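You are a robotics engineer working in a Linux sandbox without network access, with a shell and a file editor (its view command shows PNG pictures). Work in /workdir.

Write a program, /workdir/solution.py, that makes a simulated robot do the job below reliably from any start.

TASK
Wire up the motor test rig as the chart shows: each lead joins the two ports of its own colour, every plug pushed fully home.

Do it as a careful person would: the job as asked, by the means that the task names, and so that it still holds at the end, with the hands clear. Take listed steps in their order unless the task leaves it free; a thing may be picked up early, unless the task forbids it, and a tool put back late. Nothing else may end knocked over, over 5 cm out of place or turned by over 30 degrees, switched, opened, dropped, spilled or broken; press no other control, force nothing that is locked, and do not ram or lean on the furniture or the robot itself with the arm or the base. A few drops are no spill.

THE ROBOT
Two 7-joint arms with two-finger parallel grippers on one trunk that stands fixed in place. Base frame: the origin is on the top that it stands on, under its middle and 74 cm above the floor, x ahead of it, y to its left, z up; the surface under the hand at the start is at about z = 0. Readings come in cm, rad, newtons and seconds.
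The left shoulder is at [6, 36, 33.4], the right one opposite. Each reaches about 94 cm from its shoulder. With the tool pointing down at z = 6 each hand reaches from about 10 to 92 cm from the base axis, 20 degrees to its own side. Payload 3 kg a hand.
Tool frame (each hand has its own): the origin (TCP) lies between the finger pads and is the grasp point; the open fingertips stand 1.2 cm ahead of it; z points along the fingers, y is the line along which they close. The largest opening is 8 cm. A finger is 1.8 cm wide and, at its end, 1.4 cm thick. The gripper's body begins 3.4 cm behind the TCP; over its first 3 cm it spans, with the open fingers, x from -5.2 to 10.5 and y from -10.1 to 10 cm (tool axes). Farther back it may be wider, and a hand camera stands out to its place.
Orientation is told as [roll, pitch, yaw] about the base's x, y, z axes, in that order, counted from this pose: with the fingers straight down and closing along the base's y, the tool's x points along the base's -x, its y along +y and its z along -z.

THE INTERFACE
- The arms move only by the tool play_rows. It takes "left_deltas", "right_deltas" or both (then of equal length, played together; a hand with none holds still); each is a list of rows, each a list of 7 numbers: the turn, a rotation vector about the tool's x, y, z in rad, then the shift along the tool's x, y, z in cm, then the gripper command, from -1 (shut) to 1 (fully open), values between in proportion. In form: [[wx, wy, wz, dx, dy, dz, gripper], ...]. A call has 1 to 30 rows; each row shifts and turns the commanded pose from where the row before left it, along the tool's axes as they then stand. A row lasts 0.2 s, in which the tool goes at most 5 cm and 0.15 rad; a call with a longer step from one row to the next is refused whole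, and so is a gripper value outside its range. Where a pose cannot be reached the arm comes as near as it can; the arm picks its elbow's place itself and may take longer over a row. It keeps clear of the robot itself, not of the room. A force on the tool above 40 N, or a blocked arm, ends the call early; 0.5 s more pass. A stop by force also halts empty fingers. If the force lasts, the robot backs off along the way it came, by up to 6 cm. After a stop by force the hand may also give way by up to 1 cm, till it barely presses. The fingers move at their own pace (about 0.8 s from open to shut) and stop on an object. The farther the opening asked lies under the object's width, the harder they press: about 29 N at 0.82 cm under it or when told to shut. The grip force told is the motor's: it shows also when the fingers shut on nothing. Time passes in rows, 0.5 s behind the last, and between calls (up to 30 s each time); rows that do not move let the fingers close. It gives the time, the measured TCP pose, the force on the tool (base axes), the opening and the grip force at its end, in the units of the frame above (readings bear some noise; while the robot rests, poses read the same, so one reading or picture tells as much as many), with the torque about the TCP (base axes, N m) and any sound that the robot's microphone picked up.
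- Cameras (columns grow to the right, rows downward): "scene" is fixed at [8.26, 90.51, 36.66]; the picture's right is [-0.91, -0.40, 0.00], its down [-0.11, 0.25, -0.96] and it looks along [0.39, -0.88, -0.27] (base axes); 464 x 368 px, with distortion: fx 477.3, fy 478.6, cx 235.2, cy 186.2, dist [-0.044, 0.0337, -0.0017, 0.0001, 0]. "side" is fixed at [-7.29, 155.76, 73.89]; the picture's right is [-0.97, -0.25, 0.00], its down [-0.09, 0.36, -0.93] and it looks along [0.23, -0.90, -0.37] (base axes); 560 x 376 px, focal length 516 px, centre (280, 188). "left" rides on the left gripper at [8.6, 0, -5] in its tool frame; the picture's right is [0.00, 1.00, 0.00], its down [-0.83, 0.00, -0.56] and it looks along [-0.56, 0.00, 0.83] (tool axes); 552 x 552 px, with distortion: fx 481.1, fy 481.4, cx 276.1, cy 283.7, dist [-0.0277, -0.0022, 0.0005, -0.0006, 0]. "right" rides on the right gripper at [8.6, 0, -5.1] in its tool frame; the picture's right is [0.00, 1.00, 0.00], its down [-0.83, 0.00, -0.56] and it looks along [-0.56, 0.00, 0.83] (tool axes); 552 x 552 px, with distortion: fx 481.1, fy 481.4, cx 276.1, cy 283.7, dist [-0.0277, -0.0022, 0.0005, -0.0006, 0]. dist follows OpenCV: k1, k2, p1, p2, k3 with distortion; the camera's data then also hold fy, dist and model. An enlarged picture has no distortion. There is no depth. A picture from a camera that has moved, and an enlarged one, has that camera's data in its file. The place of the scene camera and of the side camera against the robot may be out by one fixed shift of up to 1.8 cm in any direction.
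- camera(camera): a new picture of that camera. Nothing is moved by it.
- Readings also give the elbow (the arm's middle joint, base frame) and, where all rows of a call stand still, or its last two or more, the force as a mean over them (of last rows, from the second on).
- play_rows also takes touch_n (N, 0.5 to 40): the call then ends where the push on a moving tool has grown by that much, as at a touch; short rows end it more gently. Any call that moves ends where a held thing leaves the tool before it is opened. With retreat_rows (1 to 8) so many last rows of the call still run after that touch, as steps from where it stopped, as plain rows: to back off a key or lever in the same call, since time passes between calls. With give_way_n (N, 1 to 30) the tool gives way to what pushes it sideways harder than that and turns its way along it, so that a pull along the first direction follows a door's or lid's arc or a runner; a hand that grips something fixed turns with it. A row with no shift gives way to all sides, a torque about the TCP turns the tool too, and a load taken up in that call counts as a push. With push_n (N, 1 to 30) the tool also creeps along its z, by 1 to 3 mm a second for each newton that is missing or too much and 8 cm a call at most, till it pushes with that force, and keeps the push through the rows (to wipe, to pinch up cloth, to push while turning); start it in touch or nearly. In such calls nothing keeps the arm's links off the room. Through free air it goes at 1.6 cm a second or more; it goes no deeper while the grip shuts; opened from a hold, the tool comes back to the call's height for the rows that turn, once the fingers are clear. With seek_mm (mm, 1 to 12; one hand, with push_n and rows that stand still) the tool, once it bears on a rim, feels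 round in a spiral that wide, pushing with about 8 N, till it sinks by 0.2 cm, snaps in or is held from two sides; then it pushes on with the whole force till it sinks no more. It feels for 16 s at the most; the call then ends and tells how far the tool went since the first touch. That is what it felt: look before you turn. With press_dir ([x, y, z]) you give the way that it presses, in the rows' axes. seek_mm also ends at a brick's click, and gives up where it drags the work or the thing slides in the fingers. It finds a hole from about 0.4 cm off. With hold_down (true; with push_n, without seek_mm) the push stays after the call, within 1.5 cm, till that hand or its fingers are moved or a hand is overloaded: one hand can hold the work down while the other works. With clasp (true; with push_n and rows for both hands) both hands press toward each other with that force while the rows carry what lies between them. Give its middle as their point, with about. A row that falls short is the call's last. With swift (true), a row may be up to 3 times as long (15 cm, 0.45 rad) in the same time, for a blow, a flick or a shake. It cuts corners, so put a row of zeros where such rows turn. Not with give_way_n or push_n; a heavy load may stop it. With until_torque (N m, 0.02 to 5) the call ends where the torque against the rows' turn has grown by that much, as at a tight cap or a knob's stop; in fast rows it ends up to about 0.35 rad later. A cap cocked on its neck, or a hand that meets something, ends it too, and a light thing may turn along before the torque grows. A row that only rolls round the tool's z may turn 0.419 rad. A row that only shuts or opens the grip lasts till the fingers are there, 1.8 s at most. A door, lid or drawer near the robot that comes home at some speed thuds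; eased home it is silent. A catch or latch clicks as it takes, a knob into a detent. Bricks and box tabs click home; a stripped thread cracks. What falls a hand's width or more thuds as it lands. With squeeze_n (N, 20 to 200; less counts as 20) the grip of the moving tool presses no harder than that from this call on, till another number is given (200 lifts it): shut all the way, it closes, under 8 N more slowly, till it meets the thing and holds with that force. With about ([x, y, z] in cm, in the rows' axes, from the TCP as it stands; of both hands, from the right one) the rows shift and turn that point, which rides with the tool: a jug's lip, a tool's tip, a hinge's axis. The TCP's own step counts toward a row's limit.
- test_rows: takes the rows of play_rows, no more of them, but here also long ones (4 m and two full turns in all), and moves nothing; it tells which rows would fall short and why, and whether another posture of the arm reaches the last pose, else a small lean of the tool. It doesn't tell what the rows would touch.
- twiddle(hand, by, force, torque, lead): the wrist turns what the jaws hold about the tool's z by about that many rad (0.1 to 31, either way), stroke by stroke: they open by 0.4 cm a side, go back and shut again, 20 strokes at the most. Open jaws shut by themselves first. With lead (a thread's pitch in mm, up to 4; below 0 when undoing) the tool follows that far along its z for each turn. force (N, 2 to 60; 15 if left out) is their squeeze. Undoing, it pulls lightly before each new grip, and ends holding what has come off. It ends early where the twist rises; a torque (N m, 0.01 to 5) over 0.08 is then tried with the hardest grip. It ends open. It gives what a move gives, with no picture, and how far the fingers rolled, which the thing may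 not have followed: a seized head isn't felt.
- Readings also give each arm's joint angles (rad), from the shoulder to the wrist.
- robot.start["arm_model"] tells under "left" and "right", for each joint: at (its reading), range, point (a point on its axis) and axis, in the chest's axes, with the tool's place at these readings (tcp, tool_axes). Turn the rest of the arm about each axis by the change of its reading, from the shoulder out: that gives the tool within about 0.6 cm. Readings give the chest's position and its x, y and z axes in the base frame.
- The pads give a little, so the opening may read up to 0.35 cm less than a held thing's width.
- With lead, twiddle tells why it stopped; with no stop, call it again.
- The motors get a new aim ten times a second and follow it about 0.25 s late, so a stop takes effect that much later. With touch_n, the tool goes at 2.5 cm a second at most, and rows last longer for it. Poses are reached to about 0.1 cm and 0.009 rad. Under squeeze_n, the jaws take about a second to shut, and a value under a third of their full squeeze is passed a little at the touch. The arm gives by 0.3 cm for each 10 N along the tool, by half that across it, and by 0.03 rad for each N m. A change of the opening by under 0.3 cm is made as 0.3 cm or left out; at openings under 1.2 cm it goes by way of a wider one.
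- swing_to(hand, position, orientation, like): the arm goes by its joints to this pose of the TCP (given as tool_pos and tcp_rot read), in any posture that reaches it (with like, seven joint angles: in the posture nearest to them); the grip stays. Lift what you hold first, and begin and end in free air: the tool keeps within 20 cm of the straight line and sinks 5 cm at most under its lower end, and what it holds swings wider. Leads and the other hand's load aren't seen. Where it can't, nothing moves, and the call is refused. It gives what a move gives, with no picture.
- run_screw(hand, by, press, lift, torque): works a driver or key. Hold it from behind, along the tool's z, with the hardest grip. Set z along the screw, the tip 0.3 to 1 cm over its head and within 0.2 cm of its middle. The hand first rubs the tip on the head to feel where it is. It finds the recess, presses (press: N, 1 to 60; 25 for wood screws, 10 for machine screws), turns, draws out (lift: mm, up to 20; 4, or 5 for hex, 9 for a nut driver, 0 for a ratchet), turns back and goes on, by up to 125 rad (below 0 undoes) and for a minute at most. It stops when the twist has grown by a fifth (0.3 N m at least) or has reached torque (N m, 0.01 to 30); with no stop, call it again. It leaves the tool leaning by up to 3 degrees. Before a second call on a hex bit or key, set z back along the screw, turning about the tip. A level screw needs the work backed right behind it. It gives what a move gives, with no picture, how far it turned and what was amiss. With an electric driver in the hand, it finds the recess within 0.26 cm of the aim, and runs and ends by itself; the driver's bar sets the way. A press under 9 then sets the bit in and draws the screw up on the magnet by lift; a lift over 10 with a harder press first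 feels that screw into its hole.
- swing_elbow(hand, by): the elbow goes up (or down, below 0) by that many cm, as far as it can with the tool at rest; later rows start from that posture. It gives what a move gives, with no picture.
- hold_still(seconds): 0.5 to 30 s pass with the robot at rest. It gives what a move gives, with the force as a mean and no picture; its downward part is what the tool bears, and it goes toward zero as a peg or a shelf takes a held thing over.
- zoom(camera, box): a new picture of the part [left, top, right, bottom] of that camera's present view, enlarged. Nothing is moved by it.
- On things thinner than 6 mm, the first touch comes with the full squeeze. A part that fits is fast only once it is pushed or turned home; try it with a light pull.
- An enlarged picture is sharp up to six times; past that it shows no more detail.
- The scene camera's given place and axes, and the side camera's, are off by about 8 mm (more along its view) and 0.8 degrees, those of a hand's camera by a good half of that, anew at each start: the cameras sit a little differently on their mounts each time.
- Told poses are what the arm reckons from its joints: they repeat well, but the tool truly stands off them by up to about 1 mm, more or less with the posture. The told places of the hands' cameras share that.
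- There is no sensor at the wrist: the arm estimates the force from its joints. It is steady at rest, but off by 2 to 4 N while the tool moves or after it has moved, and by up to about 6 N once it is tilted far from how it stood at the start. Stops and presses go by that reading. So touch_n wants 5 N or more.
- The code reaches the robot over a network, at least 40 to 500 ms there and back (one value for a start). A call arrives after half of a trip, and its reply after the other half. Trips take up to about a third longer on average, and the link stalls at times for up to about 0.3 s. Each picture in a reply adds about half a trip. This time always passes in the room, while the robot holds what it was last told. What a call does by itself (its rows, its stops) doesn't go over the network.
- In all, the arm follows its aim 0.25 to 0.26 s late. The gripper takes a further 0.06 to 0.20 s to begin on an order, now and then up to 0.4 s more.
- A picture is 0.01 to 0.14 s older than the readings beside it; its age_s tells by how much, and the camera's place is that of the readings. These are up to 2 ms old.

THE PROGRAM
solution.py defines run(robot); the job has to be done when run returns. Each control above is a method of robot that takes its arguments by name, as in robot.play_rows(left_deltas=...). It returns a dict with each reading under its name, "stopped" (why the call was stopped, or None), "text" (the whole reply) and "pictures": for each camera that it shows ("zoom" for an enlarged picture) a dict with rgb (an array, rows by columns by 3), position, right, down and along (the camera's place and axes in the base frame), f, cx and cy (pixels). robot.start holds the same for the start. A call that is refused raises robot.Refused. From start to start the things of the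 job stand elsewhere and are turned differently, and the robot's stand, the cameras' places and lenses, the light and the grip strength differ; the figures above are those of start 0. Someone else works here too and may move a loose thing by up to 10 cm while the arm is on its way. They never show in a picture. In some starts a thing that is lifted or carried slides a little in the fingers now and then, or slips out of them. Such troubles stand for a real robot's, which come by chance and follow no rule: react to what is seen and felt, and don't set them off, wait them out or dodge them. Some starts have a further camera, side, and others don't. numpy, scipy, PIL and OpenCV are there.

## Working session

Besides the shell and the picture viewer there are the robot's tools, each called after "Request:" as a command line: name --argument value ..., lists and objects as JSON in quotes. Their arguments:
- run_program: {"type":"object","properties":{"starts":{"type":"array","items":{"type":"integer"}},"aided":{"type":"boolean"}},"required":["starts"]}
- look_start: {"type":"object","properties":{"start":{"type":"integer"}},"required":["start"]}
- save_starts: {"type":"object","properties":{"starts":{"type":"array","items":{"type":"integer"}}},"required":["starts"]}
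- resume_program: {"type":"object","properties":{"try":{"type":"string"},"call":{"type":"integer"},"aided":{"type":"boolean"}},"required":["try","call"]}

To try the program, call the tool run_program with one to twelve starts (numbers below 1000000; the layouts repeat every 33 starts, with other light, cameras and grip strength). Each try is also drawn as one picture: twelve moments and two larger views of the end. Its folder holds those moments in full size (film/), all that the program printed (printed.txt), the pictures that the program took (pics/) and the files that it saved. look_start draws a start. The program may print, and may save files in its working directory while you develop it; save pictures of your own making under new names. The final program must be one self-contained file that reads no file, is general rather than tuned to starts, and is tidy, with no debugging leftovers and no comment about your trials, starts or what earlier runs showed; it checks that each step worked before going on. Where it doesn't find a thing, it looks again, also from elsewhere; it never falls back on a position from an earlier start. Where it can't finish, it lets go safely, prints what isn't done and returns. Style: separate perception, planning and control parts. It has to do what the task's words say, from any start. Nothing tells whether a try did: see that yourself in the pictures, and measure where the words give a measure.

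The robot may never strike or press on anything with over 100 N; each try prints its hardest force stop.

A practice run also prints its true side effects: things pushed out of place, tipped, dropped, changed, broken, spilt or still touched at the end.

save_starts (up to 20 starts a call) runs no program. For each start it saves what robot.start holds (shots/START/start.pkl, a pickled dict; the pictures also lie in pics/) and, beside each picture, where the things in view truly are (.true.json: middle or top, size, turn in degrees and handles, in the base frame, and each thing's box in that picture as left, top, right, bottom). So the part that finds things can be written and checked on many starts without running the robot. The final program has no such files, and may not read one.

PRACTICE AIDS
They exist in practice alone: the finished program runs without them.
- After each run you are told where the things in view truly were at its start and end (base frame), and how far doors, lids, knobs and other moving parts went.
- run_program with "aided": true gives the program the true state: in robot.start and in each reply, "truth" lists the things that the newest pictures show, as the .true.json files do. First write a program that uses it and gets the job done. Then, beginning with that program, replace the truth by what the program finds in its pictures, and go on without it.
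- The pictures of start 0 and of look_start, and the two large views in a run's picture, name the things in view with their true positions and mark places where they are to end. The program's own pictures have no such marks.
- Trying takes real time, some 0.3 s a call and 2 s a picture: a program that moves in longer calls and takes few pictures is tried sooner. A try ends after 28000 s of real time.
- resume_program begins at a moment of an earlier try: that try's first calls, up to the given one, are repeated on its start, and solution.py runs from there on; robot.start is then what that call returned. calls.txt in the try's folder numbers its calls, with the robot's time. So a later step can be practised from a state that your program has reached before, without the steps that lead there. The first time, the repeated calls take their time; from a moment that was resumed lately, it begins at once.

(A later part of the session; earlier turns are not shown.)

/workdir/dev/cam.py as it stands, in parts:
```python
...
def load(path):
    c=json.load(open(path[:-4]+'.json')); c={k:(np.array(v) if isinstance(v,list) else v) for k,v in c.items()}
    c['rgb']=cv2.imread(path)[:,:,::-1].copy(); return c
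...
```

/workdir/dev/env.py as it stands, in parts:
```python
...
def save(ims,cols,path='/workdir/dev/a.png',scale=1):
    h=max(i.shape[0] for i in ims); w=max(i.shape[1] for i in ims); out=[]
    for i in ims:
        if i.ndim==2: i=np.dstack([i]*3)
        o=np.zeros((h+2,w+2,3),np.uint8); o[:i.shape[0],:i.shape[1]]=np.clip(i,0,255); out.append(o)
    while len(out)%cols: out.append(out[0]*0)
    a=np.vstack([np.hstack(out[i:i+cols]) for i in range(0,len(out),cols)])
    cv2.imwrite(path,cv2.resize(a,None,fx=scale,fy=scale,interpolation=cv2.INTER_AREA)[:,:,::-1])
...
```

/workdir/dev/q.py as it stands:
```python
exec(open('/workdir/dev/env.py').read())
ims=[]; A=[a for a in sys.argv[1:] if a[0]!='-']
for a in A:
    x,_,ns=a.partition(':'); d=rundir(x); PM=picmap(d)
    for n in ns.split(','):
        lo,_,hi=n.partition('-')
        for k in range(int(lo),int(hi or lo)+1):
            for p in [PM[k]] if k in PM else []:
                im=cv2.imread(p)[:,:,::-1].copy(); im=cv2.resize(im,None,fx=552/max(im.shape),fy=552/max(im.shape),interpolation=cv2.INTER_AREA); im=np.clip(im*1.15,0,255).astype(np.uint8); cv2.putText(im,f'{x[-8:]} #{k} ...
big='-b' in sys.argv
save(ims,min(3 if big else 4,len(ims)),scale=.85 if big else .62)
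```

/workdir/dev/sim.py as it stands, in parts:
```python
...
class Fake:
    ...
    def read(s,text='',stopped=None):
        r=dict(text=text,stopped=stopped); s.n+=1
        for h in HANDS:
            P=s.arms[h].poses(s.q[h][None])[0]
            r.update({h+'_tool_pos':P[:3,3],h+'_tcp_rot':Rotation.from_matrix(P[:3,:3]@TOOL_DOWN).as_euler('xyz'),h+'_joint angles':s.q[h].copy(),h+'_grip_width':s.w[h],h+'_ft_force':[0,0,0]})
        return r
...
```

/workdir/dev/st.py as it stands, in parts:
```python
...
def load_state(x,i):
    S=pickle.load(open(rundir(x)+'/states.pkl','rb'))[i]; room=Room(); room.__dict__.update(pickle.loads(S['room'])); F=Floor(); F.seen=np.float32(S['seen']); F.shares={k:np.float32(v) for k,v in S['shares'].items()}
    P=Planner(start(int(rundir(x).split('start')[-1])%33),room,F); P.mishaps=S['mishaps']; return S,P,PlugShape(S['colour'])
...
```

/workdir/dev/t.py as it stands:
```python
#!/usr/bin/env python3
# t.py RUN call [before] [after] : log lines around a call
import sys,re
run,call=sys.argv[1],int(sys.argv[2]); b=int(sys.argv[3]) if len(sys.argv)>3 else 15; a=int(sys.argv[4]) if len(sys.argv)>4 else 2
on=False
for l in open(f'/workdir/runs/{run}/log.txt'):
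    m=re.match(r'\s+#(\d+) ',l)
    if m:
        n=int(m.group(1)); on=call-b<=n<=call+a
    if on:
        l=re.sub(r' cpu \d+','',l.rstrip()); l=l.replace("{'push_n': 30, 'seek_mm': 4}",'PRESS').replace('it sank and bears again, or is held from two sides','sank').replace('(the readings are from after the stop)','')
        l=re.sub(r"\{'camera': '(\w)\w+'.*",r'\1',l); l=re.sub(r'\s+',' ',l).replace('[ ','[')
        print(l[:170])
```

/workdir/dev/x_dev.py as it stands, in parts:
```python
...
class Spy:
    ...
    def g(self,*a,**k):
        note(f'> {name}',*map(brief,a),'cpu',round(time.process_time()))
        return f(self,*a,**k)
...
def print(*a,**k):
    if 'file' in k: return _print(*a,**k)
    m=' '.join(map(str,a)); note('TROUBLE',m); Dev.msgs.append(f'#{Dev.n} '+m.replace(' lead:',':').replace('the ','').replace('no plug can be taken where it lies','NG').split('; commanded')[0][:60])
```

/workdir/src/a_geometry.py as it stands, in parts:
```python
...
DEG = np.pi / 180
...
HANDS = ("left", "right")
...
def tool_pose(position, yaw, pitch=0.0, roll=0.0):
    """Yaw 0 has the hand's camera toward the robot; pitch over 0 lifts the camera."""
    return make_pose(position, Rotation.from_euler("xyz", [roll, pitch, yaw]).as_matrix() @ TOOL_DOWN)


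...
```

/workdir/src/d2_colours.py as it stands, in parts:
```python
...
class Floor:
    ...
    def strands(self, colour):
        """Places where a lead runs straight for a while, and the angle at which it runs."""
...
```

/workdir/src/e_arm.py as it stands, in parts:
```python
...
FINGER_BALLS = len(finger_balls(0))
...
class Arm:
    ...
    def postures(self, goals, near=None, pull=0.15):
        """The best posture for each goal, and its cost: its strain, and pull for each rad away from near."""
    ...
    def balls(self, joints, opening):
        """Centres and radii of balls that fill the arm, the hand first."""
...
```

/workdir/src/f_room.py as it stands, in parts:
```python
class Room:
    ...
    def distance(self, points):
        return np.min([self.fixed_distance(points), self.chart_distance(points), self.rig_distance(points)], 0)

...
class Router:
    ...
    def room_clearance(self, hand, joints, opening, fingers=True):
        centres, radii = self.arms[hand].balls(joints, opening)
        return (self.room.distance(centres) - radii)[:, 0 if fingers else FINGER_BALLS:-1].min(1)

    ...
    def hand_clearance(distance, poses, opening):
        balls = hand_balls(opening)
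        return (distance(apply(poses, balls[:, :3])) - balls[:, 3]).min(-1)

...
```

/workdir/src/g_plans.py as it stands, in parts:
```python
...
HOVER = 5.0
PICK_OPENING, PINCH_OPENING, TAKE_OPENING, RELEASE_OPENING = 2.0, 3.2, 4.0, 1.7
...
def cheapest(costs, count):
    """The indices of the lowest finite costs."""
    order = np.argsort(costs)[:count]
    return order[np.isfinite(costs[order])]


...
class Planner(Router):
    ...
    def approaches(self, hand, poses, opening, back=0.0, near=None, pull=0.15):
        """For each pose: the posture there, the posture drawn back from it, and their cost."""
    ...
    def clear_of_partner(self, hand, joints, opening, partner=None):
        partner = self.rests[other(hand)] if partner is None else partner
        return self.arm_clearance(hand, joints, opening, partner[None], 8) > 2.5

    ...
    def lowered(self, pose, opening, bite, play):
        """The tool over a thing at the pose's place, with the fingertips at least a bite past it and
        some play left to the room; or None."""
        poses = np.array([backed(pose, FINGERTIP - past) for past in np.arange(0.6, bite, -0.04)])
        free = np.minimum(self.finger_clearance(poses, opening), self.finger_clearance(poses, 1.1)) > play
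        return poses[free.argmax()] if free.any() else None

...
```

```bash
cd /workdir && for s in 1 3 4 6 7 12 14 15; do echo "== $s"; grep -B1 TROUBLE runs/061_start$s/log.txt | grep -v '^--' | awk '/TROUBLE/{print n, substr($0,9,70); next} {if(match($0,/#[0-9]+/)) n=substr($0,RSTART,RLENGTH)}' | head -9 | tr '\n' ';' | sed 's/ lead:/:/g; s/no plug can be taken where it lies/NG/g; s/the //g'; echo; done; python3 dev/t.py 061_start7 200 45 3 | cut -c1-150
```

```text
== 1
#302 orange: left hand did not get there (stopped in row 6 (left h;#302 red: plug sits badly in fingers;
== 3
 orange: a plug is out of its port again;#449 blue: left hand did not get there (stopped in row 2 (right ha;#449 blue: a plug is out of its port again;#560 blue: plug did not snap in;#595 blue: grasp missed;#616 white: a plug is out of its port again;#616 white: a plug is out of its port again;#644 blue: NG;#730 yellow: NG;
== 4
 white: plug did not snap in;#593 blue: right hand did not get there (out of reach);#626 blue: something is in fingers' way;#660 blue: right hand did not get there (stopped in row 18 (right ;#704 blue: grasp missed;#716 left hand did not get there (out of reach);#716 black: a plug is out of its port again;#994 black: NG;#1178 red: plug did not snap in;
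== 6
#57 white: grasp missed;#57 white: NG;#57 white: NG;#57 white: NG;#146 orange: NG;#247 orange: NG;#247 orange: plug sits badly in fingers;#484 blue: NG;#519 blue: left hand did not get there (out of reach);
== 7
#208 white: NG;#500 blue: NG;
== 12

== 14

== 15
 white: plug sits badly in fingers;#208 white: NG;#208 white: plug is not where it was seen;#659 yellow: plug did not snap in;#717 yellow: NG;#908 red: NG;#908 red: no loose plug was found;#992 red: right arm was stopped (stopped (right hand): held th;#992 black: a plug is out of its port again;
 #155 t259 swin l [36.95 37.06 44.03] [0 0 -90] w 5.99 F [-1. 0. 1.]
> connect white>8
> pick_up white>8
> choose_pick white>8
> look_for white>8
 #156 t260 play r [37. -36.97 43.98] [0 0 90] w 7.99 F [-1. 0. -1.]
 #157 t263 swin r [38.54 -22.22 35.1 ] [15 8 47] w 7.99 F [0. -1. 1.]
 #158 t265 swin r [31.75 -8.59 25.05] [0 34 0] w 7.99 F [2. 0. 3.]
 #159 camera r
 #160 zoom r
 #161 t269 swin r [39.1 0.64 18.81] [7 3 85] w 7.99 F [0. 0. 1.]
 #162 t271 swin r [39.99 4.45 17.68] [0 0 111] w 7.99 F [-1. -2. 0.]
 #163 zoom r
 fit 9 rest white [36.93 9.71 1.1 ] slope 0 moved [-0. -0.04 -1.04] [-0. 0.35] roll 0 fit 0.31
> rearrange white>8 .
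> unplug white 9
> go_over_plug white 9
 #164 t273 play r [39.99 4.45 17.67] [0 0 111] w 2.7 F [-1. -1. 0.]
 #165 t275 swin r [27.47 3.41 9.52] [0 0 165] w 2.7 F [-1. -1. -0.]
 #166 t277 play r [27.35 3.23 6.81] [0 0 165] w 1.7 F [-2. -2. 4.]
 #167 t279 play r [27.39 3.33 4.49] [0 0 165] w 1.7 F [-0. -1. 3.] {'touch_n': 12}
 #168 t281 play r [27.42 3.32 4.51] [0 0 165] w 1.04 F [-0. -1. 2.]
 #169 t283 play r [27.38 3.35 7.01] [0 0 165] w 1.04 F [-1. -1. -1.] heard: pop
 #170 t287 play r [35.82 8.79 24.5 ] [0 0 165] w 1.04 F [-1. -2. -0.]
> plug_in right white>9
> lay_down right white>9 .
 #171 t289 swin r [31.51 8.49 24.51] [7 -4 140] w 1.04 F [0. 0. -0.]
 #172 t291 swin r [19.42 7.55 23.84] [21 13 68] w 1.04 F [2. 2. 1.]
 #173 t294 swin r [6.69 6.93 22.48] [-4 40 -16] w 1.04 F [1. 0. 0.]
 #174 t299 play r [27.48 3.26 9.57] [0 0 -15] w 1.04 F [-1. -1. 0.]
 curl 170
> push_blade_home right white>9 .
> line_up_blade right white>9 .
 #175 t300 play r [27.37 3.23 12.9 ] [0 0 -15] w 1.04 F [-1. -1. -1.]
 #176 zoom r
 #177 t302 play r [27.37 3.29 10.41] [0 0 -15] w 1.04 F [0. 0. 0.]
 #178 zoom r
 #179 t304 play r [27.46 3.34 7.98] [0 0 -15] w 1.04 F [-2. -1. -0.]
 #180 zoom r
 fit 10 blade white tip [0.1 -0.04 3.01] tilt [-1. -1.] abs 71 moved [-0.02 0.12 -0.28] [0.02 -0.01] roll -4 fit 0.64
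 #181 t306 play r [27.38 3.3 9.44] [0 0 -15] w 1.04 F [-0. 0. -2.]
 #182 t307 swin r [27.52 3.2 9.23] [1 1 -19] w 1.04 F [0. -1. 0.]
 #183 t308 play r [27.48 3.21 7.58] [1 1 -19] w 1.04 F [-2. -0. 1.]
 #184 zoom r
 disc [0.1 -0.04 0. ]
> tap_for_slot right .
 #186 t313 play r [27.02 3.19 5.48] [1 0 -19] w 1.04 F [0. -1. -0.] {'touch_n': 7} the force on the tool changed by as much as was asked
 #186 tap want [-0.04 -0.5 ] got [-0.07 -0.5 -0.34] tw 0 F [0. -1. -0.]
 #188 t317 play r [27.36 3.32 5.37] [1 1 -20] w 1.04 F [0. -1. 1.] {'touch_n': 7} the force on the tool changed by as much as was asked
 #188 tap want [-0.04 0.1 ] got [-0.03 0.18 0.11] tw 0 F [0. -1. 1.]
 #190 t322 play r [27.24 3.35 5.3 ] [1 0 -19] w 1.04 F [-1. -1. 3.] {'touch_n': 7} the force on the tool changed by as much as was asked
 #190 tap want [-0.04 0.06] got [-0.01 0.07 0.18] tw 0 F [-1. -1. 3.]
 #192 t326 play r [27.3 3.28 5.1 ] [1 1 -20] w 1.04 F [0. -1. -0.] {'touch_n': 7} the force on the tool changed by as much as was asked
 #192 tap want [-0.12 0.14] got [-0.08 0.1 0.38] tw 0 F [0. -1. -0.]
> rock_home right
 #193 t329 play r [27.35 3.32 4.46] [1 1 -20] w 1.04 F [-5. -4. 23.] {'push_n': 24} heard: snap
 #194 t330 play r [27.33 3.3 4.49] [1 1 -20] w 1.04 F [1. 0. 6.]
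 #195 t332 play r [27.33 3.3 4.48] [1 1 -20] w 1.74 F [-0. -1. 1.]
 #196 t333 play r [27.24 3.1 6.19] [1 1 -20] w 1.74 F [2. -1. -4.]
> push_on_shoulder right white 9
 #197 t334 play r [27.45 3.31 6.46] [0 0 -19] w 1.7 F [-0. -2. -6.]
 #198 t336 play r [27.45 3.32 6.49] [0 0 -19] w 0.67 F [-0. -0. -4.]
 #199 t337 play r [27.52 3.5 6.16] [1 0 -19] w 0.7 F [-0. -3. 14.] {'push_n': 12}
 HEIGHT 9 0.11 w 5.99 0.7
 #200 t338 play r [27.41 3.28 6.05] [0 0 -20] w 1.18 F [-0. 0. 0.] the held thing left the tool
 #201 t340 play r [27.43 3.32 6.03] [0 0 -20] w 1.74 F [-1. -1. 0.]
 #202 t341 play r [27.37 3.22 8.19] [0 0 -20] w 1.74 F [-0. -0. -1.]
 #203 t343 play r [27.46 3.37 17.17] [0 0 -20] w 1.74 F [-0. -0. -2.]
```

```bash
cd /workdir; python3 dev/t.py 061_start7 150 32 0 | grep -E "curl|lay_down|swin|HEIGHT" | cut -c1-120; python3 dev/t.py 061_start6 57 22 1 | cut -c1-150; python3 dev/q.py 061_start7:159,160,163 061_start6:50-60
```

```text
 #125 t208 swin l [27.38 3.54 9.7 ] [0 -1 -114] w 1.0 F [1. 1. -3.]
 HEIGHT 9 -0.47 w 1.04 3.03
 #35 t49 swin l [44.35 22. 37.02] [0 34 0] w 8.01 F [2. 0. -1.]
 #36 camera l
 #37 t52 swin l [40.29 32.25 42.46] [-11 5 -58] w 8.01 F [2. -0. -1.]
 #38 t53 swin l [36.97 36.98 44.02] [0 0 -90] w 8.01 F [1. 1. 2.]
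 #39 t56 swin r [27.27 -24.18 39.09] [14 15 36] w 8.01 F [-0. 1. -1.]
 #40 t58 swin r [19.31 -18.98 37.03] [0 34 0] w 8.01 F [1. -1. -0.]
 #41 camera r
 #42 t60 swin r [44.4 -22.02 37.01] [0 34 0] w 8.01 F [-1. 0. -0.]
 #43 camera r
 #44 t63 swin r [40.42 -32.04 42.34] [11 6 56] w 8.01 F [1. 0. -0.]
 #45 t64 swin r [37.03 -37.01 43.94] [0 0 90] w 8.01 F [-1. 1. -0.]
> wire white
> connect white>9
> pick_up white>9
> choose_pick white>9
> look_for white>9
 #46 t72 swin l [27.38 17.79 32.32] [-21 10 -51] w 8.01 F [0. -0. 0.]
 #47 t74 swin l [9.55 10.73 23.57] [0 46 0] w 8.01 F [2. -1. -2.]
 #48 camera l
 #49 zoom l
 #50 zoom l
 fit 0 rest white [4.48 9.46 0.6 ] slope 0 moved [-0. -0.08 -0.14] [0. -0.01] roll 0 fit 0.89
 no useful pick; picks: 0 state 0
 fit 1 rest white [0.25 10.71 0.6 ] slope 0 moved [-0. -0.06 0.04] [-0. -0.06] roll 0 fit 0.88
 no useful pick; picks: 0 state 1
> rearrange white>9 .
> pinch_up white>9 . .
 #51 t80 play l [9.55 10.72 23.56] [0 46 0] w 3.55 F [2. -1. -2.]
 #52 t82 swin l [15.07 4.27 15.36] [-19 11 -92] w 3.55 F [0. -1. -0.]
 #53 swing_to REFUSED it found no way there; nothing moved
 #54 t88 play l [10.85 -7.39 6.23] [0 0 170] w 3.55 F [1. -0. 0.]
 #55 t89 play l [10.8 -7.43 2.58] [0 0 170] w 3.15 F [-1. 0. 1.]
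 #56 t91 play l [10.82 -7.45 1.32] [0 0 170] w 3.15 F [-0. 0. 0.] {'touch_n': 12}
 #57 t92 play l [10.81 -7.44 1.32] [0 0 170] w 0.0 F [0. -0. 0.]
TROUBLE white lead: the grasp missed
 SNAP recover
 #58 camera l
```

View /workdir/dev/a.png

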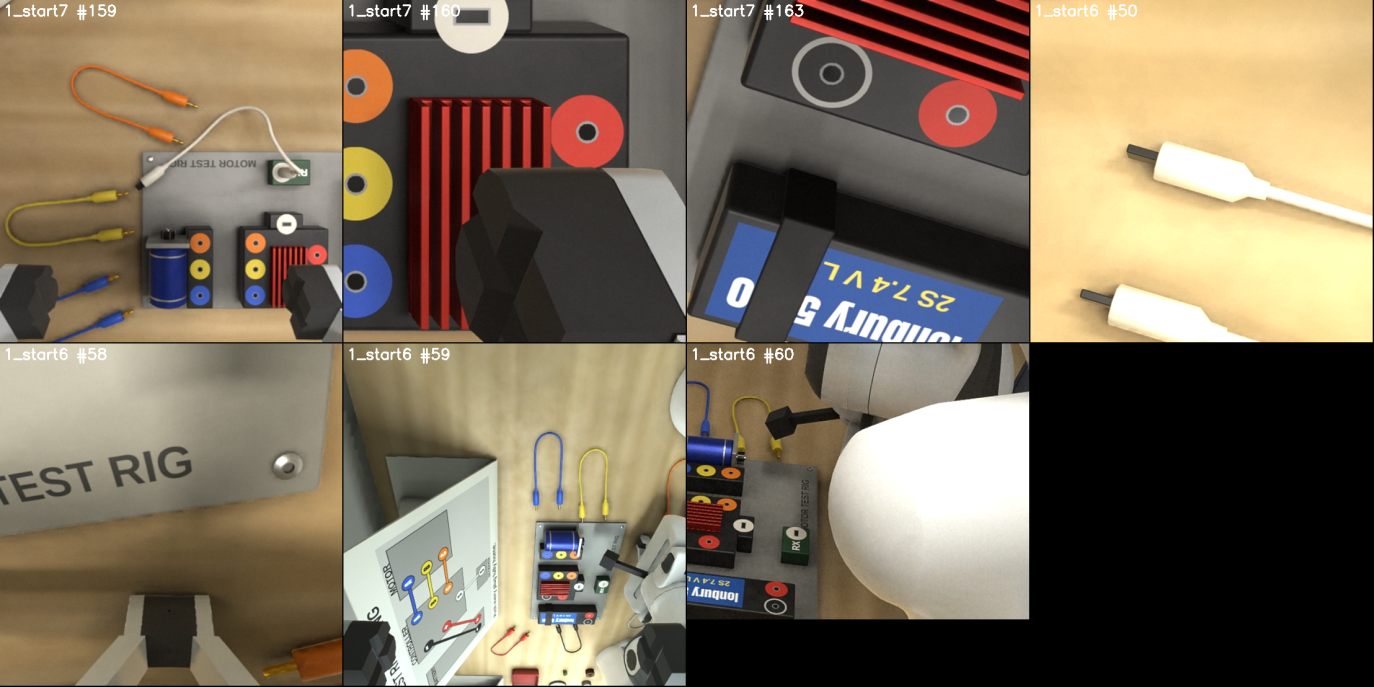

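```bash
cd /workdir && cat dev/st2.py; cat src/d3_plugs.py | sed -n 1,135p; python3 - <<'E'
exec(open('/workdir/dev/env.py').read())
S=pickle.load(open('runs/061_start6/states.pkl','rb'))
print([(i,s['colour'],s['plug'][:3,3].round(0).tolist()) for i,s in enumerate(S)])
s=S[0]; ims=[cv2.resize(np.float32(s['shares'][c])[::-1,::-1]*255,None,fx=1.4,fy=1.4) for c in ('white','black')]
save(ims,2)
E
```

```text
exec(open('/workdir/dev/st.py').read())
for a in sys.argv[1:]:
    x,i=a.split(':'); S,P,sh=load_state(x,int(i)); plug=S['plug']; t=time.process_time()
    u=P.pinches(sh,plug)
    print(a,sh.colour,apply(inverse(P.room.rig),sh.centre(plug)),len(u),[(p.hand[0],round(float(p.cost),1),round(float(-apply(inverse(plug),p.pose[:3,3])[2]),1),round(float(abs(p.pose[:3,1]@plug[:3,2])),1),round(float(p.pose[2,2]),2)) for p in u[:1]],f'{time.process_time()-t:.0f}s')
def lying_poses(middles, yaws, shape, slopes=0.0):
    """Plug poses with the body's middle at these places; the pin points along the yaw."""
    yaws, slopes = np.broadcast_arrays(yaws, slopes)
    poses = np.tile(np.eye(4), (len(yaws), 1, 1))
    poses[:, :3, :3] = Rotation.from_euler("yz", np.column_stack([-90 * DEG - slopes, yaws + np.pi])).as_matrix()
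    poses[:, :3, 3] = middles + shape.middle * poses[:, :3, 2]
    return poses


def plug_scores(view, shape, poses):
    """How much the picture looks like a plug at each pose (1 at best), and how much of it is in view."""
    tips, axes = poses[:, None, :3, 3], poses[:, None, :3, 2]
    across = unit(np.cross(axes, tips - view.place))

    def share(colour, stations, widths, peak=False):
        aside = np.array([side * w for w in widths for side in (-1, 1)])[:, None]
        points = (tips - np.reshape(stations, (-1, 1)) * axes)[:, :, None] + aside * across[:, None]
        seen = view.shows(points)
        values = view.sample(points, view.shares[colour]) * seen
        if peak:
            return values.max(2).mean(1)
        return values.sum((1, 2)) / (seen.sum((1, 2)) + 0.5)

    colour, r = shape.colour, shape.radius
    stations = np.linspace(shape.pin + 0.2, shape.shoulder - 0.15, 5)
    body = share(colour, stations, (0.12, r - 0.17))
    pin = share(shape.pin_colour, np.linspace(0.15, shape.pin - 0.3, 3), (0.1,), peak=True)
    cable = share(colour, shape.end + np.array([0.1, 0.8, 1.2]), (0.08, 0.3), peak=True)
    flanks = share(colour, stations, (r + 0.22, r + 0.45))
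    ends = share(colour, (shape.pin - 0.7, shape.pin - 0.4, shape.neck + 0.15, shape.end), (r,))
    ahead = share(colour, (-0.4, -0.8), (0.08, 0.3), peak=True)
    score = body * (0.62 + 0.2 * pin + 0.18 * cable) - 0.7 * flanks - 0.35 * ends - 0.12 * ahead
    return score, view.shows(tips - stations[:, None] * axes).mean(1)


def polish(score, start, spread, random, rounds=5, count=120):
    """Climb from start to the values that score best, by ever narrower random trials."""
    best = np.array(start, float)
    for narrowing in 0.55 ** np.arange(rounds):
        trials = best + np.vstack([0 * best, random.normal(0, narrowing, (count, len(best))) * spread])
        scores = score(trials)
        best = trials[scores.argmax()]
    return best, scores.max()


def find_plugs(view, shape, room, least=0.5):
    """(score, pose) of the plugs of one colour that lie in view, the best first."""
    points = grid(view.place - 32, view.place + 32, 0.2, 0)
    points[..., 2] = room.floor_height(points) + shape.radius
    share = view.sample(points, view.shares[shape.colour]) * view.shows(points)
    blobs = cv2.GaussianBlur(share, (0, 0), 1.5) - cv2.GaussianBlur(share, (0, 0), 6)
    ridge = (blobs > 0.25) & (blobs > cv2.dilate(blobs, np.ones((3, 3))) - 0.04)
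    middles = points[ridge][np.argsort(-blobs[ridge])]
    middles = middles[room.in_sight(middles, view.place)][:1000]
    yaws = np.arange(0, 360, 15) * DEG
    scores = np.array([plug_scores(view, shape, lying_poses(middles, np.full(len(middles), yaw), shape))[0]
                       for yaw in yaws]).reshape(len(yaws), -1) if len(middles) else np.zeros((1, 1))
    random, found = np.random.default_rng(0), []
    while scores.max() > 0.6 * least and len(found) < 6:
        yaw, index = np.unravel_index(scores.argmax(), scores.shape)
        middle = middles[index]
        scores[:, length(middles - middle) < 1.0] = 0

        def poses(x):
            return lying_poses(middle + x[:, :3], x[:, 3], shape)

        x, score = max((polish(lambda x: np.prod(plug_scores(view, shape, poses(x)), 0),
                               (0, 0, 0, yaws[yaw] + half), (0.2, 0.2, 0, 0.1), random) for half in (0, np.pi)),
                       key=lambda result: result[1])
        found.append((score, poses(x[None])[0]))
    return distinct([(score, pose) for score, pose in found if score > least], shape)


def distinct(found, shape):
    """The best of each cluster of (score, pose), the best first."""
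    kept = []
    for score, pose in sorted(found, key=lambda plug: -plug[0]):
        if all(length(shape.centre(pose) - shape.centre(near)) > 1.1 for _, near in kept):
            kept.append((score, pose))
    return kept


def outline(view, pose, corners, spacing=0.08):
    """Points (in the plug's frame) on the outline of a convex part, with the outline's outward normals."""
    pixels = view.project(apply(pose, corners))
    hull = cv2.convexHull(np.float32(pixels), returnPoints=False)[:, 0]
    hull = np.r_[hull, hull[0]]
    sides = np.diff(pixels[hull], axis=0)
    way = np.r_[0, np.cumsum(length(sides))]
    marks = np.arange(0, way[-1], spacing * view.scale(pose[:3, 3]))
    normals = unit(sides[np.searchsorted(way, marks, "right") - 1, ::-1] * (1, -1))
    return np.column_stack([np.interp(marks, way, corners[hull, i]) for i in range(3)]), normals


def plug_edges(view, shape, pose, bladed):
    """For each of the plug's parts: the points of its outline, their normals, and whether it is the blade."""
    def turned(*rings):
        return np.concatenate([ring(radius, 8 if bladed else 32) - behind * UP for behind, radius in rings])

    def before(behind, corners):
        points, normals = outline(view, pose, corners)
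        return points[-points[:, 2] < behind], normals[-points[:, 2] < behind], False

    face, eye = (shape.pin, shape.radius), apply(inverse(pose), view.place)
    yield before(shape.neck - 0.05, turned(face, (shape.shoulder, shape.radius), (shape.neck, 0.25)))
    if unit(eye)[2] > 0.25:
        yield before(shape.neck, turned(face))
    if not shape.keyed:
        yield before(shape.pin - 0.35, turned((0.05, 0.13), (0.2, 0.2), (shape.pin, 0.2)))
    elif bladed:
        for corners in blade_faces(shape, eye):
            points, normals = outline(view, pose, corners, 0.05)
            to_face = (shape.pin + points[:, 2:]) / (points[:, 2:] - eye[2])
            hidden = length((points + to_face * (eye - points))[:, :2]) < shape.radius + 0.05
            free = ~(hidden & (eye[2] < -shape.pin)) & (points[:, 2] > 0.08 - shape.pin)
            yield points[free], normals[free], True


def blade_faces(shape, eye):
    """The corners of those faces of a blade that are well seen from a place in the plug's frame."""
    signs, middle = np.array(list(itertools.product((-1, 1), repeat=3))), -shape.pin / 2 * UP
    corners = middle + signs * (BLADE_WIDTH, BLADE_THICKNESS, shape.pin) / 2
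    return [corners[signs[:, axis] * facing > 0] for axis, facing in enumerate(unit(eye - middle))
            if abs(facing) > 0.05 and (axis < 2 or facing > 0)]


def edge_strengths(view, pixels, width, from_dark):
    """How clearly the colour changes, or turns lighter, at each of the pixels, which run in rows (0 to 1)."""
    profiles = np.pad(np.log(lookup(view.image, pixels) + 8), ((0, 0), (width, width), (0, 0)), "edge")
    sums = np.cumsum(profiles, 1)
    steps = (sums[:, 2 * width:] + sums[:, :-2 * width] - 2 * sums[:, width:-width]) / (0.55 * width)
    return np.tanh(length(np.maximum(steps, 0) if from_dark else steps))


def edge_terms(view, shape, pose, reach, freedoms):
[(0, 'white', [4.0, 7.0, 1.0]), (1, 'white', [-0.0, 9.0, 1.0]), (2, 'white', [4.0, 7.0, 1.0]), (3, 'white', [-0.0, 9.0, 1.0]), (4, 'white', [4.0, 7.0, 1.0]), (5, 'white', [-0.0, 9.0, 1.0]), (6, 'white', [4.0, 7.0, 1.0]), (7, 'white', [-0.0, 9.0, 1.0]), (8, 'orange', [2.0, -12.0, 1.0]), (9, 'orange', [7.0, -11.0, 1.0]), (10, 'orange', [10.0, -3.0, 0.0]), (11, 'blue', [18.0, 0.0, 1.0]), (12, 'blue', [19.0, -17.0, 0.0]), (13, 'blue', [18.0, -11.0, 0.0]), (14, 'yellow', [39.0, 12.0, 0.0]), (15, 'yellow', [41.0, 8.0, 1.0]), (16, 'yellow', [39.0, 12.0, 0.0]), (17, 'yellow', [41.0, 8.0, 1.0]), (18, 'yellow', [37.0, 1.0, 1.0]), (19, 'yellow', [30.0, -2.0, 1.0]), (20, 'white', [4.0, 7.0, 1.0]), (21, 'white', [-0.0, 9.0, 1.0]), (22, 'white', [4.0, 7.0, 1.0]), (23, 'white', [-0.0, 9.0, 1.0]), (24, 'white', [-0.0, 9.0, 1.0]), (25, 'white', [4.0, 7.0, 1.0]), (26, 'white', [4.0, 7.0, 1.0]), (27, 'white', [-0.0, 9.0, 1.0]), (28, 'yellow', [27.0, -4.0, 1.0]), (29, 'yellow', [31.0, -1.0, 3.0]), (30, 'yellow', [24.0, -0.0, 3.0]), (31, 'yellow', [26.0, -5.0, 4.0]), (32, 'red', [37.0, 23.0, 1.0]), (33, 'red',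 [36.0, 21.0, 1.0]), (34, 'red', [34.0, 16.0, 0.0])]
```

View /workdir/dev/a.png

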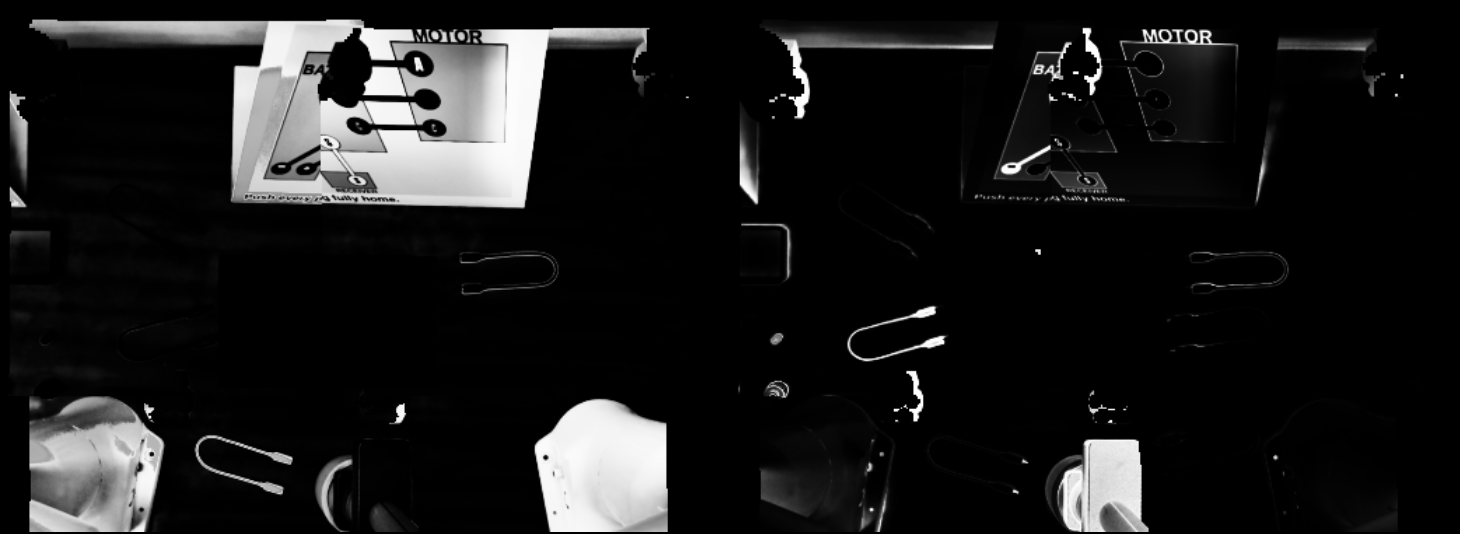

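```bash
cd /workdir && cat dev/st.py; cat > dev/t40.py <<'E'
exec(open('/workdir/dev/st.py').read().split('if __name__')[0])
S,P,sh=load_state('061_start6',0)
st=P.floor.strands('white'); st=[(p,y) for p,y in st if p[0]<8 and 7<p[1]<23]; print(len(st))
G=[]
for (place,yaw),flip,skew,pitch,bank in itertools.product(st,(0,np.pi),np.arange(-45,46,15)*DEG,np.array((0,20,-20,40,-40))*DEG,(0,)):
    pose=P.lowered(tool_pose(place,yaw+flip+skew,pitch),PINCH_OPENING,0.1,0.02)
    if pose is not None and P.hand_clearance(P.room.distance,pose[None],PINCH_OPENING)[0]>0: G.append((pose,skew/DEG,pitch/DEG))
print(len(G)); T=np.array([g[0] for g in G])
for h in HANDS:
    q,c=P.arms[h].postures(T); rc=P.room_clearance(h,q,3.2,False); j,hv,s=P.approaches(h,T,3.2,HOVER); cp=P.clear_of_partner(h,j,3.2)
    print(h,'ik',np.isfinite(c).sum(),'room',(np.isfinite(c)&(rc>.3)).sum(),'appr',np.isfinite(s).sum(),'partner',(np.isfinite(s)&cp).sum())
    for i in cheapest(np.where(cp,s,np.inf),5): print('  ',T[i,:3,3],G[i][1:],round(s[i],1),round(rc[i],1))
E
python3 dev/t40.py; sed -n 47,128p src/e_arm.py
```

```text
exec(open('/workdir/dev/env.py').read())
def load_state(x,i):
    S=pickle.load(open(rundir(x)+'/states.pkl','rb'))[i]; room=Room(); room.__dict__.update(pickle.loads(S['room'])); F=Floor(); F.seen=np.float32(S['seen']); F.shares={k:np.float32(v) for k,v in S['shares'].items()}
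    P=Planner(start(int(rundir(x).split('start')[-1])%33),room,F); P.mishaps=S['mishaps']; return S,P,PlugShape(S['colour'])
if __name__=='__main__' and sys.argv[0].endswith('st.py'):
  for x in sys.argv[1:]:
    for i in range(len(pickle.load(open(rundir(x)+'/states.pkl','rb')))):
        S,P,sh=load_state(x,i); plug=S['plug']; t=time.process_time()
        picks=P.picks(sh,plug); e=P.errand(sh,S['port'],S['anchor_port']); u=P.useful_picks(e,plug,S['curl'])
        G=[P.front_grasp(sh,plug,f,0,0) for f in (0,np.pi)]
        print(x,i,sh.colour,S['anchor_port'],sh.centre(plug),'dir',round(np.arctan2(plug[1,2],plug[0,2])/DEG),'slope',round(np.arcsin(plug[2,2])/DEG),'clear',[g is not None and round(P.hand_clearance(P.room.distance,g[None],2)[0],1) for g in G],'picks',len(picks),'useful',[(p.hand[0],np.round(np.array(p.way)/DEG).tolist(),round(p.cost,1)) for p in u[:2]],f'{time.process_time()-t:.0f}s')
15
71
left ik 71 room 6 appr 1 partner 1
   [ 1.8  16.4   1.24] (np.float64(-14.999999999999998), np.float64(0.0)) 1.5 0.4
right ik 59 room 0 appr 0 partner 0
        self.axes = unit(np.array(model["axis"]) @ chest[:3, :3].T)
        self.tool = chest @ make_pose(model["tcp"], Rotation.from_matrix(np.array(model["tool_axes"]).T).as_matrix())
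        self.low, self.high = np.array(model["range"]).T
        self.skew = np.array([np.cross(np.eye(3), axis) for axis in self.axes])

    def frames(self, joints):
        """The tool's poses, and a point on each joint's axis with that axis."""
        change = (joints - self.at)[..., None, None]
        turns = np.eye(3) + np.sin(change) * self.skew + (1 - np.cos(change)) * (self.skew @ self.skew)
        axes, shift = np.tile(np.eye(3), (len(joints), 1, 1)), np.zeros((len(joints), 3))
        points, lines = [], []
        for i in range(7):
            points.append(axes @ self.points[i] + shift)
            lines.append(axes @ self.axes[i])
            axes = axes @ turns[:, i]
            shift = points[-1] - axes @ self.points[i]
        poses = np.tile(np.eye(4), (len(joints), 1, 1))
        poses[:, :3, :3], poses[:, :3, 3] = axes @ self.tool[:3, :3], axes @ self.tool[:3, 3] + shift
        return poses, np.stack(points, 1), np.stack(lines, 1)

    def poses(self, joints):
        return self.frames(joints)[0]

    def margins(self, joints):
        return np.minimum(joints - self.low, self.high - joints)

    def step(self, joints, goals, ease=0.0, damping=1e-4, turning=1.0):
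        """One least-squares step toward the goals; ease moves the elbow toward a restful posture."""
        poses, points, lines = self.frames(joints)
        jacobian = np.concatenate([np.cross(lines, poses[:, None, :3, 3] - points) / 100, turning * lines], 2)
        spin = Rotation.from_matrix(goals[..., :3, :3] @ poses[:, :3, :3].transpose(0, 2, 1)).as_rotvec()
        error = np.concatenate([(goals[..., :3, 3] - poses[:, :3, 3]) / 100, turning * spin], 1)
        wish = np.maximum(0.55 - (joints - self.low), 0) - np.maximum(0.55 - (self.high - joints), 0)
        wish[:, 2] -= 0.12 * joints[:, 2]
        elbow = points[:, 3]
        outward = self.side * np.cross(lines[:, :3], elbow[:, None] - points[:, :3])[..., 1]
        wish[:, :3] += 0.003 * outward * (np.clip(self.side * elbow[:, 1:2], 20, 36) - self.side * elbow[:, 1:2])
        wish *= ease
        need = error - (wish[:, None] @ jacobian)[:, 0]
        gram = jacobian.transpose(0, 2, 1) @ jacobian + damping * np.eye(6)
        move = wish + (jacobian @ np.linalg.solve(gram, need[..., None]))[..., 0]
        return joints + move / np.maximum(1, np.abs(move).max(1, keepdims=True) / 0.6), length(error)

    def follow(self, joints, goals):
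        """The postures that the arm takes by itself on a short way to the goals."""
        for _ in range(4):
            joints, error = self.step(joints, goals)
        return joints, error < 3e-3

    def strain(self, joints):
        """How awkward postures are; infinite where they will not do."""
        margins = self.margins(joints)
        elbow = self.frames(joints)[1][:, 3]
        cost = (np.maximum(1 - margins / 0.5, 0) ** 2).sum(1) + 0.2 * joints[:, 2] ** 2
        fit = (margins > [0.2, 0.2, 0.2, 0.07, 0.25, 0.27, 0.27]).all(1)
        return np.where(fit & (elbow[:, 2] > 42) & (np.abs(elbow[:, 1] * self.side - 26) < 13), cost, np.inf)

    def postures(self, goals, near=None, pull=0.15):
        """The best posture for each goal, and its cost: its strain, and pull for each rad away from near."""
        seeds = np.array([[0.5, 0.2, 0, 2.3, a, 0.8, b] for a in (-1.6, 0, 1.6) for b in (-2.8, -0.8, 1.2)])
        joints, targets = np.tile(seeds, (len(goals), 1)), np.repeat(goals, len(seeds), 0)
        for i in range(26):
            joints, error = self.step(joints, targets, ease=0.7 * (i < 22), damping=2e-3 if i < 18 else 1e-4)
            joints = np.clip(joints, self.low, self.high)
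        cost = np.where(error < 2e-3, self.strain(joints), np.inf).reshape(len(goals), -1)
        joints = joints.reshape(len(goals), -1, 7)
        if near is not None:
            cost = cost + pull * length(joints - near[..., None, :])
        return joints[np.arange(len(goals)), cost.argmin(1)], cost.min(1)

    def balls(self, joints, opening):
        """Centres and radii of balls that fill the arm, the hand first."""
        poses, points, lines = self.frames(joints)
        hand = hand_balls(opening)
        shoulder, upper, elbow, wrist = (points[:, i] for i in (0, 2, 3, 4))
        along, across = -self.side * lines[:, 4], lines[:, 5]
        links = [(wrist, 5.5), (wrist + 8 * across, 5.5), (wrist - 9 * along + 8 * across, 4.0),
                 (wrist - 17 * along + 6 * across, 4.5), (wrist - 25 * along + across, 6.0),
                 (wrist - 33 * along, 6.5), (elbow - 5 * lines[:, 3], 6.5), (elbow + 5 * lines[:, 3], 6.5),
                 (0.25 * shoulder + 0.75 * upper, 7.0)]
        centres = np.concatenate([apply(poses, hand[:, :3]), np.stack([c for c, _ in links], 1)], 1)
        return centres, np.r_[hand[:, 3], [r for _, r in links]]
```

```bash
cd /workdir && cat >> dev/t40.py <<'E'
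    C,R=P.arms[h].balls(q,3.2); D=(P.room.distance(C)-R); D[:,:FINGER_BALLS]=9; D[:,-1]=9
    for i in np.argsort(-np.where(np.isfinite(c),rc,-99))[:8]:
        k=D[i].argmin(); print('     ',T[i,:2,3],np.round(G[i][1:]),'z',T[i,:3,2],'rc',round(rc[i],1),'ball',k-len(R),C[i,k],R[k],'q',q[i])
E
python3 dev/t40.py | cut -c1-190; python3 - <<'E'
import cv2
a=cv2.imread('/workdir/shots/6/pics/000_scene.png'); import glob; print(glob.glob('/workdir/shots/6/pics/*.png'))
b=cv2.imread('/workdir/start0/pics/000_side.png'); cv2.imwrite('/workdir/dev/a.png',cv2.resize(b,None,fx=2,fy=2))
E
```

```text
15
71
left ik 71 room 6 appr 1 partner 1
   [ 1.8  16.4   1.24] (np.float64(-14.999999999999998), np.float64(0.0)) 1.5 0.4
      [ 2.2 17.8] [15.  0.] z [ 0.  0. -1.] rc 0.8 ball -10 [ 2.2  17.8  24.74] 5.5 q [ 2.24  0.33 -0.13  2.87  2.44  0.07  1.33]
      [ 2.2 17.8] [0. 0.] z [ 0.  0. -1.] rc 0.8 ball -10 [ 2.2  17.8  24.74] 5.5 q [ 2.24  0.33 -0.13  2.87  2.44  0.07  1.08]
      [ 2.2 17.8] [-15.   0.] z [ 0.  0. -1.] rc 0.8 ball -10 [ 2.2  17.8  24.74] 5.5 q [ 2.25  0.33 -0.14  2.87  2.43  0.07  0.82]
      [ 2.2 17.8] [30.  0.] z [ 0.  0. -1.] rc 0.8 ball -10 [ 2.2  17.8  24.74] 5.5 q [ 2.21  0.33 -0.11  2.86  2.46  0.06  1.56]
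      [ 7.  17.4] [-15.   0.] z [ 0.  0. -1.] rc 0.7 ball -23 [ 0.3  24.04 10.24] 1.0 q [ 1.04  0.33  0.14  2.87 -2.42  0.07 -1.73]
      [ 1.8 16.4] [-15.   0.] z [ 0.  0. -1.] rc 0.4 ball -4 [-7.51 13.38 54.93] 6.5 q [ 2.15  0.34 -0.06  2.83  2.41  0.03  0.65]
      [ 1.8 16.4] [-30.   0.] z [ 0.  0. -1.] rc 0.2 ball -23 [-2.95 24.55 10.24] 1.0 q [ 2.15  0.34 -0.06  2.83  2.41  0.03  0.38]
      [ 1.8 16.4] [-30.   0.] z [ 0.  0. -1.] rc 0.2 ball -22 [-2.95 24.55 10.24] 1.0 q [ 2.15  0.34 -0.06  2.83  2.4   0.03 -2.75]
right ik 59 room 0 appr 0 partner 0
      [ 7.  17.4] [-15.   0.] z [ 0.  0. -1.] rc -2.2 ball -8 [ 4.97  5.67 21.94] 5.5 q [ 0.87  0.71  0.6   2.17 -0.86  0.51 -1.96]
      [ 7.  17.4] [45.  0.] z [ 0.  0. -1.] rc -2.3 ball -8 [ 4.85  5.7  21.94] 5.5 q [ 0.89  0.71  0.58  2.17 -0.84  0.5   0.12]
      [ 6.4 15.6] [-15.   0.] z [ 0.  0. -1.] rc -3.6 ball -8 [ 4.52  3.84 21.94] 5.5 q [ 0.9   0.67  0.57  2.23 -0.84  0.46 -1.95]
      [ 6.4 15.6] [45.  0.] z [ 0.  0. -1.] rc -3.6 ball -8 [ 4.4   3.88 21.94] 5.5 q [ 0.91  0.66  0.55  2.23 -0.83  0.46  0.13]
      [ 6.4 15.6] [-30.   0.] z [ 0.  0. -1.] rc -3.8 ball -8 [ 4.16  3.91 21.94] 5.5 q [ 0.94  0.65  0.53  2.24 -0.79  0.44 -1.72]
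      [ 6.4 15.6] [30.  0.] z [ 0.  0. -1.] rc -4.0 ball -8 [ 4.01  3.95 21.94] 5.5 q [ 0.96  0.65  0.51  2.24 -0.77  0.43  0.36]
      [ 6.4 15.6] [-45.   0.] z [ 0.  0. -1.] rc -4.2 ball -8 [ 3.71  4.01 21.94] 5.5 q [ 0.99  0.63  0.48  2.24 -0.73  0.42 -1.5 ]
      [ 6.4 15.6] [-30.   0.] z [ 0.  0. -1.] rc -4.7 ball -8 [ 2.96  4.22 21.94] 5.5 q [ 1.08  0.61  0.4   2.26 -0.63  0.39  1.32]
['/workdir/shots/6/pics/000_scene.png', '/workdir/shots/6/pics/000_left.png', '/workdir/shots/6/pics/000_right.png', '/workdir/shots/6/pics/000_side.png']
```

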